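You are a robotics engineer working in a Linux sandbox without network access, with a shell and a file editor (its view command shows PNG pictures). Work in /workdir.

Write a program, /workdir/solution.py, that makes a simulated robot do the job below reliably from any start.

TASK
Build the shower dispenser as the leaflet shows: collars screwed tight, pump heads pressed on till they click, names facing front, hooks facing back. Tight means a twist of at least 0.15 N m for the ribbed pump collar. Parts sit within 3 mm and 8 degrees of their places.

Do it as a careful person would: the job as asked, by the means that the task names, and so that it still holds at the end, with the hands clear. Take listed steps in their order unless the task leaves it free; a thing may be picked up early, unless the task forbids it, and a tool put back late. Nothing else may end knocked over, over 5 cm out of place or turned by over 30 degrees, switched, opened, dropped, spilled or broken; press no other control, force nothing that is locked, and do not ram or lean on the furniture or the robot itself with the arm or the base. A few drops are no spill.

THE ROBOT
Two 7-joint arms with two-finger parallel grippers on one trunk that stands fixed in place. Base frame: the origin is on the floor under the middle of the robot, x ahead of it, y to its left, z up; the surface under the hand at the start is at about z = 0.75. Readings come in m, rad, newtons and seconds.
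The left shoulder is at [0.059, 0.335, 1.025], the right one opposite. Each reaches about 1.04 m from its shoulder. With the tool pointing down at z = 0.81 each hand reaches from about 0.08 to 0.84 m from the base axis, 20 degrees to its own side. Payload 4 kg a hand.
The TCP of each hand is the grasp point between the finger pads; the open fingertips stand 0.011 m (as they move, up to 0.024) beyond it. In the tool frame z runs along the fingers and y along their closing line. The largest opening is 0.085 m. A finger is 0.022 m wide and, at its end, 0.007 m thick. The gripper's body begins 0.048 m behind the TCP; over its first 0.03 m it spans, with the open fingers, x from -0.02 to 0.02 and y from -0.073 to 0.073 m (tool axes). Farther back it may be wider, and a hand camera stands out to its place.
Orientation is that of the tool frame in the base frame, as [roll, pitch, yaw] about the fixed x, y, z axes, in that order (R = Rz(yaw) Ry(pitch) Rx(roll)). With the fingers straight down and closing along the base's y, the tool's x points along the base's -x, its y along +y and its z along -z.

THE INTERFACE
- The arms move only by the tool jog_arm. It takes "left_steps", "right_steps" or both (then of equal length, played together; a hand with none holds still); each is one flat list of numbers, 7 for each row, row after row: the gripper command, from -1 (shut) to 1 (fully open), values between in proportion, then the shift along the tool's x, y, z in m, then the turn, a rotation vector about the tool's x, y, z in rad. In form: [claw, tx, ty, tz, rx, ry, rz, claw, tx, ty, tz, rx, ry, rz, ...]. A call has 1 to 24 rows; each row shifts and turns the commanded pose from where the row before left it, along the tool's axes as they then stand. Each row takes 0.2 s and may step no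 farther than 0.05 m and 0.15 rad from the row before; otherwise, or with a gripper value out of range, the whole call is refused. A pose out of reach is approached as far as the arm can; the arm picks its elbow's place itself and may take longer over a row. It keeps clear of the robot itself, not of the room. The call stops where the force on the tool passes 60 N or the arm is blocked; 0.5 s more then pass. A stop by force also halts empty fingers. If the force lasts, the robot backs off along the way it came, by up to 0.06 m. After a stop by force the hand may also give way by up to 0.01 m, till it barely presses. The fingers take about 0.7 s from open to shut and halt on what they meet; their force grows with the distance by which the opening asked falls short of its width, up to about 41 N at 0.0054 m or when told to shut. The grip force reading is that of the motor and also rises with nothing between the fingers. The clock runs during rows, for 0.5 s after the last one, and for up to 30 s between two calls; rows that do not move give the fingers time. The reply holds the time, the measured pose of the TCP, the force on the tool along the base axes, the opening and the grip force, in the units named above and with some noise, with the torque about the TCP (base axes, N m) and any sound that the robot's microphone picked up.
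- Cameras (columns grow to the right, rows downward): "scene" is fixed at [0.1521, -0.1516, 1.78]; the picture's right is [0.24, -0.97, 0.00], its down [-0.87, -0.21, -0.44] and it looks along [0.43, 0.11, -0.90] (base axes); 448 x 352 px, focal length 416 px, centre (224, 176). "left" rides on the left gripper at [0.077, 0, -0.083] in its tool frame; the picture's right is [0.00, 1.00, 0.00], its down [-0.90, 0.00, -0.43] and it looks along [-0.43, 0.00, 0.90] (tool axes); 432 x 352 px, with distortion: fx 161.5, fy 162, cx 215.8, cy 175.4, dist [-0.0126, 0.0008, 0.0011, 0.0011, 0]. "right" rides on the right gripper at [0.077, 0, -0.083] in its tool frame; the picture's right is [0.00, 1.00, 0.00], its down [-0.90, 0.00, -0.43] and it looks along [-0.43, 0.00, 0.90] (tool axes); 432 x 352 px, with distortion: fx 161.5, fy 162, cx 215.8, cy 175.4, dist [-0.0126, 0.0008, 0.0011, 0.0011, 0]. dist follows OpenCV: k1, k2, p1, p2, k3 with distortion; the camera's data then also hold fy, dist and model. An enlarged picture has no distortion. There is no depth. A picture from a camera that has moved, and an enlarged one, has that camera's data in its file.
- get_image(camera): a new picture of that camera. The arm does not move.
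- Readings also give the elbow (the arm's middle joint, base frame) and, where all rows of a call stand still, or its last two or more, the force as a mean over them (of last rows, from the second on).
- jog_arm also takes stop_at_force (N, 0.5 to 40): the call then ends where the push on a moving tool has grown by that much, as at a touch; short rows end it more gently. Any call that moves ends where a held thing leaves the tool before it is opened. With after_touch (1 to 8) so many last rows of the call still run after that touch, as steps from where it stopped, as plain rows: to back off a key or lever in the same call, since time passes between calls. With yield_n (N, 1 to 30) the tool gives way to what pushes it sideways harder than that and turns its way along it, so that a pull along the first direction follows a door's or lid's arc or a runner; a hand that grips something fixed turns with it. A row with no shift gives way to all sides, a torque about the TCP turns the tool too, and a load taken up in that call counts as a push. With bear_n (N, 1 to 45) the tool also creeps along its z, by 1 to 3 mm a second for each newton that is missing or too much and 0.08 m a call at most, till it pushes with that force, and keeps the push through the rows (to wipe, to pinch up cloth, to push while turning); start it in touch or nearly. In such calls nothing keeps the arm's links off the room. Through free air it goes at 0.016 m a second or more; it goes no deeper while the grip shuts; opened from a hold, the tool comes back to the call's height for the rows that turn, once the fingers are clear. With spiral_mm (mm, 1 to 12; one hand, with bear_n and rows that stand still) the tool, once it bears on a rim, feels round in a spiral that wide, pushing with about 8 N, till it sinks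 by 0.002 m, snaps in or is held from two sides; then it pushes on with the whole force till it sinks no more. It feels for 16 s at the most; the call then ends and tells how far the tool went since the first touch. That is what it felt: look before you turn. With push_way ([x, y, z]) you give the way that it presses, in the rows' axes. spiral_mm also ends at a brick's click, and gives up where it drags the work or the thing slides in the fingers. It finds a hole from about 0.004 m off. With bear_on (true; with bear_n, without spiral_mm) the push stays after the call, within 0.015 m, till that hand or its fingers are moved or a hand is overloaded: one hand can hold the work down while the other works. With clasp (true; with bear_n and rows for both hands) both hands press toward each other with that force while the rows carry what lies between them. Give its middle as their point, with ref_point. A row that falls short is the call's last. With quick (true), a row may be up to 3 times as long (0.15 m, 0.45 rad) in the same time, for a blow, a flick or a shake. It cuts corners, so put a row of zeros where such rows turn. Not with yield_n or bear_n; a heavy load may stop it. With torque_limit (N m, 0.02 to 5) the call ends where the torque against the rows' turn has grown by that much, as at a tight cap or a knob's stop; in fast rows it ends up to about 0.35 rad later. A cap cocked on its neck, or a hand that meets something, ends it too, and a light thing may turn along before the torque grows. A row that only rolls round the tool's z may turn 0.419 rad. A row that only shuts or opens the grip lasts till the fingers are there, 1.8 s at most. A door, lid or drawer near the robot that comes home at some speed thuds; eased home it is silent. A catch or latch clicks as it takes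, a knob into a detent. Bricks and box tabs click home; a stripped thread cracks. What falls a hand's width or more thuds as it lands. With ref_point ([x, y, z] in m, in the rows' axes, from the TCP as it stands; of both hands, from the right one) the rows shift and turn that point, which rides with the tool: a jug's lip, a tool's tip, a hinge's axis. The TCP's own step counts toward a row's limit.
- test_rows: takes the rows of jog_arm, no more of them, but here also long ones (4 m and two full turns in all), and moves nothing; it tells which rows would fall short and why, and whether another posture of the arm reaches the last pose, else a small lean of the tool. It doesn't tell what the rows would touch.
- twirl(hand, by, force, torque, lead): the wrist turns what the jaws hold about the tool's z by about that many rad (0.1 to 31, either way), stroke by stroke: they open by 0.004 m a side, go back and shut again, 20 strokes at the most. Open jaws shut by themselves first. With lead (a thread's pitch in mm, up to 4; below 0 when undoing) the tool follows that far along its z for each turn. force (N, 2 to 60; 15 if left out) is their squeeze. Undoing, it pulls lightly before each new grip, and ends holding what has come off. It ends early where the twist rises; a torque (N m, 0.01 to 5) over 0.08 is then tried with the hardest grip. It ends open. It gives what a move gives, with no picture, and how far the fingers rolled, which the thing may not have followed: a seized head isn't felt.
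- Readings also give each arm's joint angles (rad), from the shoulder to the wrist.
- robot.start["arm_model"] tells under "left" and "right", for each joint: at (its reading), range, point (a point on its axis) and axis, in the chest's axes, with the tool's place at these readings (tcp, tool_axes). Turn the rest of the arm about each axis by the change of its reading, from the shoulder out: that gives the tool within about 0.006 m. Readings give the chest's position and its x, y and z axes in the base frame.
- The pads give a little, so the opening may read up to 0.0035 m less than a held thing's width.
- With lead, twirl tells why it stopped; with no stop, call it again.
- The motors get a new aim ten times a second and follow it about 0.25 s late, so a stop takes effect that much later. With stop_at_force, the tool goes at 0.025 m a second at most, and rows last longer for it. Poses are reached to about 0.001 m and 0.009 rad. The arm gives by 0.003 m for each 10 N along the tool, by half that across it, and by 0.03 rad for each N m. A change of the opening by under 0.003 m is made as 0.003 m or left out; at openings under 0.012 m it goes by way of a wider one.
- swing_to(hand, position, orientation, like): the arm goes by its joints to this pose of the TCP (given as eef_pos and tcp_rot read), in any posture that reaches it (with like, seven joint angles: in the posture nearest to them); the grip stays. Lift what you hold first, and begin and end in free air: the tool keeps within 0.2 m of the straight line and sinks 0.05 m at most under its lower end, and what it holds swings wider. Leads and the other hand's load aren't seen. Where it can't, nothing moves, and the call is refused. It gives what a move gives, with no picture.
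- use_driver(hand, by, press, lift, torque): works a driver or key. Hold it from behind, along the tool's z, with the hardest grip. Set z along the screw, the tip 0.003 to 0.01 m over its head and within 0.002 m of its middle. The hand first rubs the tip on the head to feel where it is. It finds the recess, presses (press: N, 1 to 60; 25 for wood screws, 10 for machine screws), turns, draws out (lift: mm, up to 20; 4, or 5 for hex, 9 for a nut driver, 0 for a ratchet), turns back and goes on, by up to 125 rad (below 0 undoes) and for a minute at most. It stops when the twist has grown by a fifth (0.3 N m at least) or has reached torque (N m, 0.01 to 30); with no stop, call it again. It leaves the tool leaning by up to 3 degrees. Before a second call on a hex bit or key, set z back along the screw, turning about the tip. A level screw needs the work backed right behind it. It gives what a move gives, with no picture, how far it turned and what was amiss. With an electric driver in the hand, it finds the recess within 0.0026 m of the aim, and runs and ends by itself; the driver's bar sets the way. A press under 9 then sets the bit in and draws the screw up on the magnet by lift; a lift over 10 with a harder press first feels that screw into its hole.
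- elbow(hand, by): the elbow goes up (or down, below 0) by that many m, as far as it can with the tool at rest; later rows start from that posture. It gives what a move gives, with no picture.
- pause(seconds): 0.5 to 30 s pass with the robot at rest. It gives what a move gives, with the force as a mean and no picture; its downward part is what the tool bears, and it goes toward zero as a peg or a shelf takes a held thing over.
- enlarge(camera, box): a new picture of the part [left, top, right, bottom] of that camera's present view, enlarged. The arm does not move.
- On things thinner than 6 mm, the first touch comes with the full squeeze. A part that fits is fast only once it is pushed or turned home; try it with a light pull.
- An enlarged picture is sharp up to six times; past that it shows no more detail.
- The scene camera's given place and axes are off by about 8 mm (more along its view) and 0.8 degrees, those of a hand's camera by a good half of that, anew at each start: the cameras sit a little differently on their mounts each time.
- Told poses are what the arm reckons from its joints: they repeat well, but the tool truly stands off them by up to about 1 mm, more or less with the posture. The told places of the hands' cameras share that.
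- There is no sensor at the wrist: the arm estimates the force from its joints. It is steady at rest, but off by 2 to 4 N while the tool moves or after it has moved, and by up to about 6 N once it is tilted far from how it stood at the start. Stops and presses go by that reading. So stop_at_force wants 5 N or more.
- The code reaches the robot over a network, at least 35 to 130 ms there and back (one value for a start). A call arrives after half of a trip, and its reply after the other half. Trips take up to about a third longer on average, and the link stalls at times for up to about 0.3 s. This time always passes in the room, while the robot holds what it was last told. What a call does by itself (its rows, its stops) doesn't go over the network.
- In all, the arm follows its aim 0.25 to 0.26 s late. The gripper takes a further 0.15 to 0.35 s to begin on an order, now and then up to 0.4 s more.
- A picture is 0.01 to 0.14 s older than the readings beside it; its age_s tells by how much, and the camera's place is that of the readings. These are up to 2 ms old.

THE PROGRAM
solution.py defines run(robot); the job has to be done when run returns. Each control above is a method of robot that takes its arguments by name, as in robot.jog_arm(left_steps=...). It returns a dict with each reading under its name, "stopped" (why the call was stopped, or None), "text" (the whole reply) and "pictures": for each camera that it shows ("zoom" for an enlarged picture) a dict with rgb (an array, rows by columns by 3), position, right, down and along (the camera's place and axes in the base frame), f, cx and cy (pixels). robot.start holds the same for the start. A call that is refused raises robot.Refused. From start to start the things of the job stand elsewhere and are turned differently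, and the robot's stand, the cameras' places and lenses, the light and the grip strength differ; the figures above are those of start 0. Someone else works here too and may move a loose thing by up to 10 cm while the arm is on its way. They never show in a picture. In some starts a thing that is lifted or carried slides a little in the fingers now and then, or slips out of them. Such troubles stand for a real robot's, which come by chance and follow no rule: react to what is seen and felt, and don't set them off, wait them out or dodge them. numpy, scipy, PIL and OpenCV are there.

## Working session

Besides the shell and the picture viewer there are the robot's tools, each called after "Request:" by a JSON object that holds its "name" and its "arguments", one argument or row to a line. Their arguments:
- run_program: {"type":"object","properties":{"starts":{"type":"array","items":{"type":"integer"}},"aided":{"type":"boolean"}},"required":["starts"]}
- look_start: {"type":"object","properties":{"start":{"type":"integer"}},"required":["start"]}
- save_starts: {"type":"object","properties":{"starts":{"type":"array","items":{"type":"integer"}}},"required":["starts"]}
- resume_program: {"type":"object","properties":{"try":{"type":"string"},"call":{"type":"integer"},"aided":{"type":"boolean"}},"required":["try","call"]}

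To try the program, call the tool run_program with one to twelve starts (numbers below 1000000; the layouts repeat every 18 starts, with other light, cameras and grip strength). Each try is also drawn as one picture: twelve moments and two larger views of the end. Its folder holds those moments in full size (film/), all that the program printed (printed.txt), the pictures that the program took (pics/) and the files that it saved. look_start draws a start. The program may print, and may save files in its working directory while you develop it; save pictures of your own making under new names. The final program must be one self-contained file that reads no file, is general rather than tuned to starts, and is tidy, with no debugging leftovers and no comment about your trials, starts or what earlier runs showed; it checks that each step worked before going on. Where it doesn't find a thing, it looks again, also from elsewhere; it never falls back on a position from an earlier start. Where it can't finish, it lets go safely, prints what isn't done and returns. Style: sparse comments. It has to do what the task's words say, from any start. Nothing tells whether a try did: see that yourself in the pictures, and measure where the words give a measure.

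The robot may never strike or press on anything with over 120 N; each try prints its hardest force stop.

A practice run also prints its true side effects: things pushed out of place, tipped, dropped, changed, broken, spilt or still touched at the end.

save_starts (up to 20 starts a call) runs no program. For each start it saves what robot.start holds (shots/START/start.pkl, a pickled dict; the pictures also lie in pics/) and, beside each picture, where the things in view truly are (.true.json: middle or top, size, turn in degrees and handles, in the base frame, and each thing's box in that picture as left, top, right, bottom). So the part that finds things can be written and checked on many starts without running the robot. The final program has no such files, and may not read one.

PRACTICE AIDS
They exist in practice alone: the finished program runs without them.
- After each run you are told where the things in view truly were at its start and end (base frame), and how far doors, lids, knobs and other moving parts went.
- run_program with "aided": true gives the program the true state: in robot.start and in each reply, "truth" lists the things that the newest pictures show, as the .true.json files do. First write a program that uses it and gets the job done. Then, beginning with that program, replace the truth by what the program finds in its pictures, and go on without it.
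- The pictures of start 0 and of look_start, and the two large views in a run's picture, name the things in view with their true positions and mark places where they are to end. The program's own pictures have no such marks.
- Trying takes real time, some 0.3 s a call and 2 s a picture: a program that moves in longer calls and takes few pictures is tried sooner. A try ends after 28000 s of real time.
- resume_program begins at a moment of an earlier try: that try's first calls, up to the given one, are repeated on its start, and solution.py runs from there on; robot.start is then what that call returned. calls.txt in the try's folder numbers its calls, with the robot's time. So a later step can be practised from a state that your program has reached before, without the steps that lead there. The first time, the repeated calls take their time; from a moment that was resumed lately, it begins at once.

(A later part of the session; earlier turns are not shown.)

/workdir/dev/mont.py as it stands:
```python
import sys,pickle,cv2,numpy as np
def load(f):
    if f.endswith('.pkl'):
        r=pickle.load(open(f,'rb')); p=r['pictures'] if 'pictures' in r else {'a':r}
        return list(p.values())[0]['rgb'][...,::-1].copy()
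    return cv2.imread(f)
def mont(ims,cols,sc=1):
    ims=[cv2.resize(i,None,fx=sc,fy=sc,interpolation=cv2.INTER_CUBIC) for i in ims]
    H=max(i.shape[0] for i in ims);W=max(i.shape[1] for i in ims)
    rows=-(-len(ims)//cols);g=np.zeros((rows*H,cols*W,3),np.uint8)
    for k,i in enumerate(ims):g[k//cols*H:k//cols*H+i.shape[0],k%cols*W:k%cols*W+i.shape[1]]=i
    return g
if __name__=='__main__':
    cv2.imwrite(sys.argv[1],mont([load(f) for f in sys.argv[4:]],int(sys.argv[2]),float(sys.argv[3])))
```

```bash
cd /workdir; cat dev/tail.py; cat dev/mock.py; cat dev/plan_test.py; cat dev/build.py; cat dev/sub.py
```

```text
# ---- dev logging ----
import pickle as _pk, time as _tm
np.set_printoptions(precision=1, suppress=True, linewidth=200)
_LOG = {'views': [], 'fits': [], 'truth': [], 'calls': []}; _S = {'calls': 0, 'depth': 0, 'last': None}
_NAMES = {id(v): k for k, v in list(globals().items()) if isinstance(v, Shape)}
def _d(T):
    if T is None: return 'None'
    return '[%.1f %.1f %.1f|%.1f %.1f %.1f]' % (*(T[:3, 3] * 1000), *(Rotation.from_matrix(T[:3, :3]).as_euler('xyz') / DEG))
def _f(x):
    if isinstance(x, Part): return f'{x}{_d(x.pose)}q{x.quality:.2f}'
    if isinstance(x, Hand): return x.name[0]
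    if isinstance(x, Kind): return x.name
    if isinstance(x, np.ndarray): return _d(x) if x.shape == (4, 4) else (str(x * 1000) if x.size < 7 else '..')
    if isinstance(x, (list, tuple)): return '(' + ' '.join(_f(v) for v in x[:5]) + ')'
    if isinstance(x, float): return '%.4f' % x
    if isinstance(x, (View, Rest, Shape)): return type(x).__name__[0]
    return str(x)
_OUT = open('log.txt', 'w')
def _say(*a): _OUT.write('%d/%d ' % (_S['calls'], len(_LOG['views'])) + ' ' * _S['depth'] + ' '.join(map(str, a)) + '\n'); _OUT.flush()
_init = View.__init__
def _vinit(self, picture, mount, tool, opening):
    _init(self, picture, mount, tool, opening); self.n = len(_LOG['views'])
    _LOG['views'].append(dict(pic={k: v for k, v in picture.items() if k != 'rgb'}, mount=mount, tool=tool, opening=opening))
View.__init__ = _vinit
_sup = support
def support(shape, pose, views, floor=-np.inf, others=()):
    q = _sup(shape, pose, views, floor, others)
    _LOG['fits'].append(dict(shape=_NAMES.get(id(shape)), pose=pose, views=[v.n for v in views], floor=floor, q=q)); return q
_spot = spot
def spot(kind, *a, **k):
    t = _tm.process_time(); r = _spot(kind, *a, **k); _say('spot %.1fs' % (_tm.process_time() - t), _f(r[:5])); return r
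class _Rob:
    def __init__(s, r): s.r = r; s.start = r.start; s.Refused = r.Refused
    def __getattr__(s, n):
        def call(**k):
            rep = getattr(s.r, n)(**k); _S['calls'] += 1
            if n == 'enlarge':
                _LOG['truth'].append(rep.get('truth'))
            h = k.get('hand') or ('left' if 'left_steps' in k else 'right')
            extra = [l[:200] for l in rep['text'].split('\n') if not l.startswith(('left_', 'right_', 'chest', 'clock', 'left joints', 'right joints', 'truth', 'stops so far'))] if n != 'enlarge' else []
            if 'torque_limit' in k: extra = ['STOP' if rep['stopped'] else '', 'T%.2f yaw%.0f' % (rep[h + '_ft_torque'][2], rep[h + '_tcp_rot'][2] / DEG)] + extra[1 if rep['stopped'] else 0:]
            _LOG['calls'].append({q: rep.get(q) for q in [h + w for w in ('_eef_pos', '_tcp_rot', '_opening', '_contact_force', '_joint angles', '_grip_force')] + ['clock', 'stopped']})
            if extra or 'stop_at_force' in k and k['stop_at_force'] > 10:
                _say('>', n, k.get('stop_at_force', ''), np.array(rep[h + '_eef_pos']) * 1000, 'w%.1f' % (rep[h + '_opening'] * 1000), 'F', rep[h + '_contact_force'], ['touch' if 'changed by as much' in l else l for l in extra])
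            return rep
        return call
def _wrap(cls, name, before=False):
    fn = getattr(cls, name, None)
    if fn is None: return
    def w(self, *a, **k):
        if before: _say('*' + name, *map(_f, a), 't=%.0f' % self.link.readings.get('clock', 0))
        _S['depth'] += 1
        try: r = fn(self, *a, **k)
        except Trouble as e:
            _say('!!', name, e, 'w%.1f' % (a[0].opening * 1000)); raise
        finally: _S['depth'] -= 1
        if not before: _say(name, *map(_f, a), '->', _f(r))
        if name in ('look_in_hand', 'inspect', 'look_closely') and _LOG['truth'] and _LOG['truth'][-1]:
            _p = a[0].pose @ r[0] if name == 'look_in_hand' else a[1].pose
            _m = apply(_p, a[1].kind.shape.middle); _t = _LOG['truth'][-1]
            _t = _t['things'] if isinstance(_t, dict) else _t
            _t = min(_t, key=lambda t: np.linalg.norm(t['centre'] - _m))
            _say('   true-est', _t['name'], (_t['centre'] - _m) * 1000, 'yaw', _t['yaw'], 'tilt', _t['tilt'], 'w%.1f' % (a[0].opening * 1000))
        if name == 'calibrate': _say('mount', a[0].mount * 1000, 'base', _d(a[0].base))
        if name == 'check_base': _say('   base', _d(a[0].base))
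        return r
    setattr(cls, name, w)
for _n in ('calibrate', 'read_leaflet', 'look_closely', 'look_in_hand', 'inspect', 'lower_in', 'screw', 'push_home', 'check_base', 'reads_right', 'press', 'aim_at', 'free_place'): _wrap(Job, _n)
for _n in ('mount_part', 'pick', 'put', 'search', 'stand_up', 'set_aside', 'set_down', 'recover'): _wrap(Job, _n, True)
_run = run
def run(robot):
    t = _tm.time()
    try: _run(_Rob(robot))
    finally:
        _pk.dump(_LOG, open('log.pkl', 'wb')); print('real %.0f cpu %.0f' % (_tm.time() - t, _tm.process_time()))
# kinematic mock: checks control flow, row limits and clearances with vision replaced by the truth
_me=__name__;__name__='x'
exec(open('/workdir/dev/plan_test.py').read())
import copy
class Mock:
    class Refused(Exception): pass
    def __init__(s,n):
        s.w=scene(n);s.r=dict(Rob(n).start);s.r.pop('pictures',None);s.start=dict(s.r);s.calls=0;s.pics=0;s.held={};s.worst={};s.where='';s.rows=0
        s.T={h:frame(s.r[h+'_eef_pos'],Rotation.from_euler('xyz',s.r[h+'_tcp_rot']).as_matrix()) for h in('left','right')};s.open={'left':.085,'right':.085};s.spin=0
    def contact(s,h):
        if h in s.held:
            p,hold=s.held[h];P=s.T[h]@hold;b=apply(inverse(s.w.left.base),P[:3,3])
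            if abs(b[1])<.125 and abs(b[0])<.06: return b[2]<p.kind.seat[2]+(.008 if p.kind is COLLARS else 0)
            return apply(P,p.kind.shape.cloud)[:,2].min()<.7605
        if s.open[h]<.005:
            tip=s.T[h][:3,3]-Z*.024
            return tip[2]<.794 or any(p.kind.shape.gap(apply(inverse(p.pose),tip[None]))<0 for p in s.w.parts)
    def jog_arm(s,left_steps=None,right_steps=None,**o):
        h='left' if left_steps else 'right';rows=np.reshape(left_steps or right_steps,(-1,7));s.calls+=1;stop=None;s.r['heard']=''
        assert len(rows)<=24
        for r in rows:
            s.rows+=1
            assert np.linalg.norm(r[1:4])<=.05 and (np.linalg.norm(r[4:])<=.15 or np.linalg.norm(r[1:6])<1e-6 and abs(r[6])<=.419),r
            want=(r[0]+1)*.0425;T=s.T[h]
            if h in s.held and want>s.open[h]: del s.held[h];s.spin=0 if s.spin>15.7 else s.spin
            if h not in s.held:
                s.open[h]=want
                if want<.003:
                    for p in s.w.parts:
                        if p.kind.shape.gap(apply(inverse(p.pose),apply(T,[[0,0,z] for z in np.arange(0,.021,.002)]))).min()<0: s.held[h]=(p,inverse(T)@p.pose);s.open[h]=p.kind.width
            if 'torque_limit' in o:
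                s.spin+=r[6]
                if s.spin>15.7+o['torque_limit']: stop='torque';break
            for k in range(8):
                s.T[h]=s.T[h]@frame(r[1:4]/8 if not r[4:].any() else 0*X) 
                if 'stop_at_force' in o and np.linalg.norm(r[4:])<1e-6:
                    s.T[h]=shifted(T,T[:3,:3]@r[1:4]*(k+1)/8)
                    if s.contact(h): stop='touch';s.r['heard']='snap' if o['stop_at_force']>20 else '';break
            if not stop: s.T[h]=T@frame(r[1:4],turn(r[4:]))
            pts=apply(s.T[h],gripper_points(s.open[h]))
            if h in s.held:
                p,hold=s.held[h];p.pose=s.T[h]@hold
                if 'stop_at_force' not in o and 'bear_n' not in o and not s.where.startswith(('lower','pick','screw')): pts=np.vstack([pts,p.cloud])
            s.w.holders=[];H=getattr(s.w,h);key=(s.where,'REACH');s.worst[key]=min(s.worst.get(key,1),.738+.002*0-np.linalg.norm(s.T[h][:3,3]-.3095*s.T[h][:3,2]-H.shoulder)-.004)
            for q,(sh,at) in zip([str(p) for p in s.w.parts]+['base','sheet'],s.w.obstacles(s.w.left)):
                if h in s.held and at is s.held[h][0].pose: continue
                g=sh.gap(apply(inverse(at),pts)).min();key=(s.where,q.split()[-1]);s.worst[key]=min(s.worst.get(key,1),g)
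            if stop:break
        for h in s.T:
            s.r[h+'_eef_pos']=s.T[h][:3,3].copy();s.r[h+'_tcp_rot']=Rotation.from_matrix(s.T[h][:3,:3]).as_euler('xyz');s.r[h+'_opening']=s.open[h]
            H=s.w.left if h=='left' else s.w.right;s.r[h+'_joint angles']=[0]*6+[2.5-H.side*H.attitude(s.T[h])[1]]
        s.r['right_ft_torque']=[0,0,.13+max(0,s.spin-15.7)]
        return dict(s.r,stopped=stop,text='')
    def pause(s,seconds): return dict(s.r,stopped=None,text='')
    def enlarge(s,camera,box):
        s.pics+=1;C=s.T[camera]@Hand.CAMERA
        return dict(s.r,pictures=dict(zoom=dict(rgb=np.random.randint(90,110,(88,108,3),np.uint8),position=C[:3,3],right=C[:3,0],down=C[:3,1],along=C[:3,2],f=40,cx=54,cy=44)))
def fit(shape,pose,*a,**k): return M.w.left.base.copy() if shape is BASE else pose
def support(*a,**k): return .8
def colour_share(*a,**k): return 1
def candidates(*a,**k): return [(1,M.w.left.base.copy())]
def held_pose(kind,hold,view): return hold,.8
def spot(kind,level,views,low,high,colour=None,*a,**k): return [copy.copy(p) for p in M.w.parts if p.kind is kind and p.colour==colour and abs(p.pose[1,3]-M.w.left.base[1,3])>.12]
name_side=lambda *a:-1
Job.read_leaflet=lambda s,h:('orange','green','blue')
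def tag(n):
    f=getattr(Job,n)
    def w(s,*a,**k):
        old=M.where;M.where=n+' '+''.join(x.kind.name.split()[-1] for x in a if isinstance(x,Part))
        try:return f(s,*a,**k)
        finally:M.where=old
    setattr(Job,n,w)
for n in('travel','pick','put','lower_in','screw','press','set_down','calibrate'):tag(n)
for n in map(int,sys.argv[1:]):
    M=Mock(n);run(M)
    print(n,'calls',M.calls,'rows',M.rows,'pics',M.pics,{' / '.join(k):round(v*1000) for k,v in M.worst.items() if v<(.012 if k[0].startswith('trav') else .002)})
# offline check of the grasp planning on the true layouts
exec(open('/workdir/dev/lib.py').read())
import json,time
class Rob:
    def __init__(s,n): s.start=pickle.load(open(f'/workdir/shots/{n}/start.pkl','rb'))
def scene(n):
    T={}
    for f in glob.glob(f'/workdir/shots/{n}/pics/*.true.json'):
        for t in json.load(open(f))['things']: T[(t['name'],tuple(t['centre']))]=t
    by=[t['centre'][1] for t in T.values() if t['name']=='orange name plate'][0]-.18
    j=Job(Rob(n));j.site=j.left.base=j.right.base=frame([.541,by,.794])
    for t in T.values():
        if 'bottle' in t['name']:
            A=turn(Z*t['yaw']*DEG)@(LYING if t['tilt']>80 else np.eye(3))
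            j.parts.append(Part(BOTTLES,frame(t['centre']-A@[0,0,.043],A),BOTTLES.rests[3 if t['tilt']>80 else 0],1,t['name'].split()[0]))
    for c,y in (('orange',.18),('blue',.26),('green',.34)):
        j.parts+=[Part(PLATES,frame([.455,by+y,.762]),PLATES.rests[0],1,c),Part(SEALS,frame([.535,by+y,.77]),SEALS.rests[0],1)]
    for y in (.19,.27,.35):
        j.parts+=[Part(k,frame([x,by-y,z]),k.rests[0],1) for k,x,z in((PUMPS,.44,.762),(HEADS,.52,.76),(COLLARS,.59,.76))]
    j.parts+=[Part(HOOKS,frame([.665,by-y,.761],turn(Y*3*DEG)),HOOKS.rests[0],1) for y in (.23,.31)]
    return j
if __name__=='__main__':
  for n in range(18):
    j=scene(n);out=[]
    for k in (PLATES,BOTTLES,SEALS,PUMPS,COLLARS,HEADS,HOOKS):
        h=j.left if k in (PLATES,BOTTLES,SEALS) else j.right
        for p in sorted([p for p in j.parts if p.kind is k],key=lambda p:(['orange','green','blue',None].index(p.colour),h.side*p.middle[1])):
            room,g=j.grasp_for(h,p,p.pose,0)
            if g is None:
                out.append(f'{p}: 40:%.0f 90:%.0f'%tuple(j.grasp_for(h,p,p.pose,s)[0]*1000 for s in (40,90)))
                pose=p.pose
                for s,rest,then in ((90,k.rests[2],40),(40,k.rests[0],0)):
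                    t=time.time();g=j.grasp_for(h,p,pose,s)[1];pose=j.free_place(h,p,inverse(g)@pose,rest,then);out.append(desc(g)+' -> '+desc(pose)+' %.0fs'%(time.time()-t))
            elif room<6*MM or abs(h.attitude(g)[1])>(2.5 if k is BOTTLES else .7): out.append('%s room %.0f yaw %.0f'%(p,room*1000,h.attitude(g)[1]/DEG))
            j.parts.remove(p)
    print(n,'; '.join(out))
import glob,sys
s=''.join(open(f).read() for f in sorted(glob.glob('/workdir/src/*.py')))
if 'final' not in sys.argv: s+=open('/workdir/dev/tail.py').read()
for f in sys.argv[1:]:
    if f!='final': s+=open(f).read()
compile(s,'s','exec');open('/workdir/solution.py','w').write(s)
def sub(p,*pairs):
    p='/workdir/'+p;s=open(p).read()
    for a,b in pairs:
        assert s.count(a)==1,(p,a,s.count(a))
        s=s.replace(a,b)
    open(p,'w').write(s)
def cut(p,a,b,new):
    "replace from the start of a up to the start of b (None = end)"
    p='/workdir/'+p;s=open(p).read();assert s.count(a)==1,(a,s.count(a));i=s.index(a);k=len(s) if b is None else s.index(b,i+1)
    open(p,'w').write(s[:i]+new+s[k:])
```

View /workdir/start0/pics/000_scene.png

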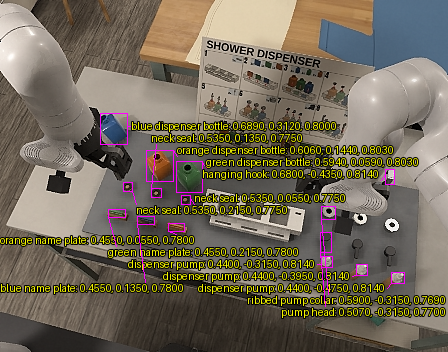

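```bash
cd /workdir; ls runs runs/016 runs/016/* | head -80; cat dev/log.sh dev/first.sh dev/lib.py dev/show.py dev/bench.py
```

```text
runs:
002_start1
003_start0
004_start1
005_start1
006_start1
007_start1
008_start1
009_start19
009_start23
009_start25
010_start19
010_start23
010_start25
011_start19
012_start19
013_start11
014_start21
014_start24
014_start28
014_start29
014_start36
014_start37
015_start28
016_start38
016_start39
016_start40
016_start41
016_start42
016_start43
016_start44
016_start45
016_start48
016_start49
016_start50
016_start54
#!/bin/bash
# log.sh RUNDIR from to : compact log
sed -n "${2:-1},${3:-9999}p" /workdir/runs/$1/log.txt | sed -e "s/name plate/plate/g; s/neck seal/seal/g; s/dispenser //g; s/jog_arm //; s/None//g; s/ -> *$//; s/-0\.0\b/0/g; s/\b0\.0\b/0/g; s/\['touch'\]//" | cut -c1-${4:-200}
#!/bin/bash
# first.sh RUN pattern before after [nth]: compact log round the nth match
n=$(grep -n -E "$2" /workdir/runs/$1/log.txt | sed -n "${5:-1}p" | cut -d: -f1)
/workdir/dev/log.sh $1 $((n-$3>0?n-$3:1)) $((n+$4)) 500 | grep -v -e '\*put' -e 'lower_in [lr]' | sed -E 's/look_in_hand . [a-z ]+(q[0-9.]+).*->/LIH \1/; s/aim_at .*-> \(\[[^]]*\]/seat/; s/check_base.*->/check_base/; s/  +/ /g' | cut -c1-${W:-150}
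import glob,pickle,sys
sys.path.insert(0,'/workdir/dev')
from mont import mont
for _f in sorted(glob.glob('/workdir/src/*.py')): exec(compile(open(_f).read(),_f,'exec'))
np.set_printoptions(precision=2,suppress=True,linewidth=160)
M1={'right':np.array([.06,.13,3.36,-3.67,-4.6,-6.2])/1e3,'left':np.array([-.79,1.6,-1.34,-4.11,-4.77,-5.03])/1e3}
M1['right'][:3]-=np.array([0,-.43,.903])*0.0017
def oldview(f,h,opening=0.085):
    r=pickle.load(open(f,'rb'));p=r['pictures']['zoom']
    if 'readings' in r:
        d=r['readings'];T=frame(d[h+'_eef_pos'],Rotation.from_euler('xyz',d[h+'_tcp_rot']).as_matrix());opening=d[h+'_opening']
    else:
        A=np.c_[p['right'],p['down'],p['along']]@np.array([[0,1,0],[-.9029,0,-.4298],[-.4298,0,.9029]]);T=frame(p['position']-A@[.077,0,-.083],A)
    return View(p,M1[h],T,opening)
def draw(v,items,sc=1.5,txt='',crop=None):
    im=cv2.resize(v.rgb[...,::-1],None,fx=sc,fy=sc,interpolation=cv2.INTER_CUBIC);im=(255*(im/255.)**0.75).astype(np.uint8)
    for it in items:
        shape,pose=it[:2];kw=it[2] if len(it)>2 else {}
        P,_=v.edges_of(shape,pose,**kw)
        if len(P):
            uv=(v.project(apply(pose,P))+.5)*sc-.5
            for u in uv:cv2.circle(im,(int(round(u[0])),int(round(u[1]))),1,(255,0,255),-1)
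    if crop and len(P):
        c=(uv.min(0)+uv.max(0))/2;im=cv2.getRectSubPix(im,crop,(float(c[0]),float(c[1])))
    cv2.putText(im,txt,(3,14),0,.45,(0,255,255),1)
    return im
def desc(T):
    e=Rotation.from_matrix(T[:3,:3]).as_euler('xyz')/DEG
    return '%.1f %.1f %.1f | %.1f %.1f %.1f'%(*(T[:3,3]*1000),*e)
class Run:
    def __init__(s,d):
        s.d=(glob.glob(f'/workdir/runs/{d}')+glob.glob(f'/workdir/runs/{d}*'))[0];s.log=pickle.load(open(s.d+'/log.pkl','rb'));s.files=sorted(glob.glob(s.d+'/pics/*_zoom.png'),key=lambda f:int(f.split('/')[-1].split('_')[0]))
        s.files=s.files[len(s.files)-len(s.log['views']):]
    def view(s,n):
        r=s.log['views'][n];v=View(dict(r['pic'],rgb=cv2.imread(s.files[n])[...,::-1].copy()),r['mount'].copy(),r['tool'],r['opening']);v.n=n;return v
    def show(s,n,sc=1.0,top=1):
        F=sorted([f for f in s.log['fits'] if n in f['views']],key=lambda f:-f['q'])[:top]
        return draw(s.view(n),[(globals()[f['shape']],f['pose'],dict(floor=f['floor'])) for f in F if f['shape']],sc,f"{n} "+' '.join('%s %.2f'%(f['shape'],f['q']) for f in F[:1]))
# show.py RUN cols scale views... (ranges a-b allowed) -> tmp/a.png
exec(open('/workdir/dev/lib.py').read())
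r=Run(sys.argv[1]);ns=[]
for a in sys.argv[4:]:
    p=list(map(int,a.split('-')));ns+=range(p[0],p[-1]+1)
cv2.imwrite('/workdir/tmp/a.png',mont([r.show(n,float(sys.argv[3])) for n in ns],int(sys.argv[2])))
# bench.py SIDES RUN... : offline first survey against the truth
exec(open('/workdir/dev/lib.py').read())
import time
def bench(d,sides='rl'):
  r=Run(d);txt=open(r.d+'/log.txt').read().split('\n');T=r.log['truth']
  starts=sorted({int(l.split()[0].split('/')[1]) for l in txt if ' spot ' in l})[:2]
  for side,end in zip('rl',starts):
    if side not in sides: continue
    l=[l for l in txt if ' mount [' in l]['rl'.index(side)];b=np.array(l.split('base [')[1].split('|')[0].split(),float)/1000
    V=[r.view(n) for n in range(end-9,end)];O=[(BASE,frame(b)),(SHEET,frame(b)@SHEET_IN_BASE)];sg=1 if side=='l' else -1
    TT=[t for n in range(end-9,end) for t in (T[n] or [])]
    e=sorted((b[1]+sg*.11,b[1]+sg*.57));lo,hi=(b[0]-.19,e[0]),(b[0]+.27,e[1]);out=d[-2:]
    W=[(PUMPS,None,3),(HOOKS,None,2),(COLLARS,None,3),(HEADS,None,3)] if side=='r' else [(k,c,1) for k in (BOTTLES,PLATES) for c in COLOURS]
    for k,c,n in W:
        t=time.time();F=spot(k,b[2]-.034,V,lo,hi,c,O);O+=[(k.shape,p.pose) for p in F[:n]]
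        out+=' | %s%s %.0fs'%(k.name[-5:-3],(c or '')[:1],time.time()-t)
        for p in F[:n]:
            C=[t for t in TT if k.name.split()[-1] in t['name'] and (c or '') in t['name']]
            if C:
                t=min(C,key=lambda t:np.linalg.norm(t['centre']-p.middle));out+=' e%.0f'%(np.linalg.norm(t['centre']-p.middle)*1000)
                if k is BOTTLES: out+=' t%d/%d%s'%(angle_between(p.pose[:3,2],Z)/DEG,t['tilt'],'' if p.rest in k.rests else 'A')
            out+=' q%.0f'%(p.quality*100)
        if len(F)>n: out+='>%.0f'%(F[n].quality*100)
    print(out,flush=True)
if __name__=='__main__':
    for d in sys.argv[2:]: bench(d,sys.argv[1])ls: cannot access 'runs/016': No such file or directory
ls: cannot access 'runs/016/*': No such file or directory
```

```bash
cd /workdir/runs; for r in 016_*; do echo -n "$r: "; grep -E "true-est neck seal|isn't gripped|has slipped" $r/log.txt | sed -E 's/.*(w[0-9.]+)$/\1/' | tr '\n' ' '; echo; done; for r in 016_start54 016_start45 016_start48; do grep -E "T-?[0-9]\.[0-9]+ yaw|screw r" $r/log.txt | sed -E "s/.*\['(STOP)?', 'T([-0-9.]+) yaw([-0-9]+)'.*/\1\2@\3/; s/.*screw r.*/\n/" | tr '\n' ' ' | sed 's/   /\n/g'; echo; done
```

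```text
016_start38: w34.0 w22.1 w22.1 w30.0 w34.0 w34.0 w34.9 w23.9 w23.9 w30.4 w22.5 
016_start39: w34.0 w23.6 w23.6 w30.4 w34.0 w23.6 w23.6 w35.2 w33.6 w34.4 w24.0 w24.0 w30.4 w31.2 w31.2 w31.2 w31.2 w31.2 w31.2 w31.2 w39.6 w24.8 w32.4 w24.8 w33.2 
016_start40: w33.9 w33.9 w33.9 w23.5 w23.5 w30.4 w33.9 w34.5 w33.6 w24.1 w24.1 w30.4 w33.9 w23.5 w23.5 w29.9 w39.7 w31.3 w39.7 w31.3 w39.7 w24.9 w32.8 w24.9 w32.8 
016_start41: w33.8 w22.0 w22.0 w29.9 w34.9 w23.8 w23.8 w30.2 w34.6 w22.0 w22.0 w29.9 w22.3 w22.3 w40.3 w36.7 w24.8 w37.1 w24.8 
016_start42: w34.1 w22.0 w22.0 w30.1 w34.1 w34.1 w33.5 w34.1 w23.9 w23.9 w30.4 w39.7 w32.9 w38.7 w23.9 w33.2 
016_start43: w34.0 w21.9 w21.9 w30.8 w34.0 w22.8 w22.8 w30.4 w34.0 w23.1 w23.6 w30.4 w31.3 w39.6 w31.3 w39.6 w24.8 w32.8 w24.8 w32.8 
016_start44: w34.0 w22.0 w22.0 w30.1 w34.0 w22.0 w22.0 w30.1 w34.0 w23.6 w23.6 w30.1 w31.1 w39.6 w32.8 w39.6 w24.8 w32.8 w23.9 w32.4 
016_start45: w33.9 w34.5 w33.9 w23.5 w23.5 w30.4 w33.9 w22.3 w22.3 w29.9 w33.9 w22.0 w22.0 w29.9 w31.3 w39.7 w31.3 w39.7 w32.8 w24.9 w32.8 
016_start48: w34.4 w23.5 w23.9 w30.4 w34.0 w23.5 w23.5 w30.4 w34.0 w23.5 w23.5 w30.4 w39.3 w31.3 w39.7 w31.3 w39.7 w24.8 w33.2 w24.8 w33.2 
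016_start49: w34.0 w22.0 w22.0 w22.0 w30.0 w34.0 w34.0 w34.4 w34.0 w34.8 w24.0 w24.0 w30.4 w34.0 w22.0 w22.0 w30.0 w31.2 w39.6 w31.2 w39.6 w33.2 w24.8 w32.8 
016_start50: w34.4 w23.7 w23.7 w30.4 w33.9 w23.7 w23.7 w30.4 w33.9 w22.1 w22.1 w30.1 w22.4 w22.4 w39.7 w31.2 w41.3 
016_start54: w34.4 w22.0 w22.0 w30.0 w34.0 w22.4 w22.4 w30.4 w34.0 w34.4 w34.8 w24.0 w24.0 w30.8 w31.2 w39.6 w32.8 w39.6 w33.2 w24.0 w32.8 
STOP-0.05@81 -0.03@77 0.09@73 0.01@68 -0.02@64 0.06@-80 -0.17@-57 STOP-0.16@-97 -0.04@-101 0.00@-106 0.07@-110 0.02@-114 0.01@-57 0.04@-98 STOP-0.10@110 0.19@107 0.16@103 0.27@99 0.45@95 0.53@91
0.01@-57 0.04@-109 STOP0.10@66 -0.04@62 0.04@58 -0.07@54 0.00@50 -0.08@-85 0.03@-57 -0.02@-98 STOP-0.23@100 0.27@97 0.39@92 0.50@89
-0.02@-57 -0.05@-108 STOP0.01@68 -0.02@64 0.02@60 -0.02@56 -0.05@51 -0.07@-93 -0.09@-57 0.02@-108 STOP-0.19@127 0.00@124 0.21@120 0.34@115 0.41@111 0.42@107 0.66@103

0.01@-58 -0.04@-88 -0.09@-57 0.05@-88 0.03@-57 0.08@-88 STOP-0.21@82 0.11@78 0.00@74 0.16@70 0.30@66 0.35@62 0.49@58
0.02@-57 -0.02@-98 -0.06@-57 -0.03@-98 0.04@-57 -0.09@-88 STOP-0.17@88 0.28@85 0.68@81
-0.02@-57 0.01@-98 -0.04@-57 -0.05@-98 -0.09@-57 -0.02@-98 STOP-0.23@104 0.25@101 0.34@97 0.41@93 0.60@89

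-0.05@-57 -0.20@-57 STOP-0.19@171 -0.04@166 -0.06@162 -0.05@158 -0.12@153 -0.13@-63 STOP-0.13@-3 0.01@-7 0.24@-11 0.33@-15 0.31@-19 0.47@-23
-0.04@-57 -0.02@-87 -0.09@-57 -0.02@-88 -0.07@-57 -0.14@-88 STOP-0.21@81 0.09@78 0.07@74 0.25@69 0.43@65 0.39@61 0.55@57
-0.08@-57 -0.14@-88 -0.07@-57 -0.21@-87 -0.11@-57 -0.14@-88 STOP-0.03@79 0.10@75 0.01@70 0.02@67 0.25@62 0.42@58 0.47@54
```

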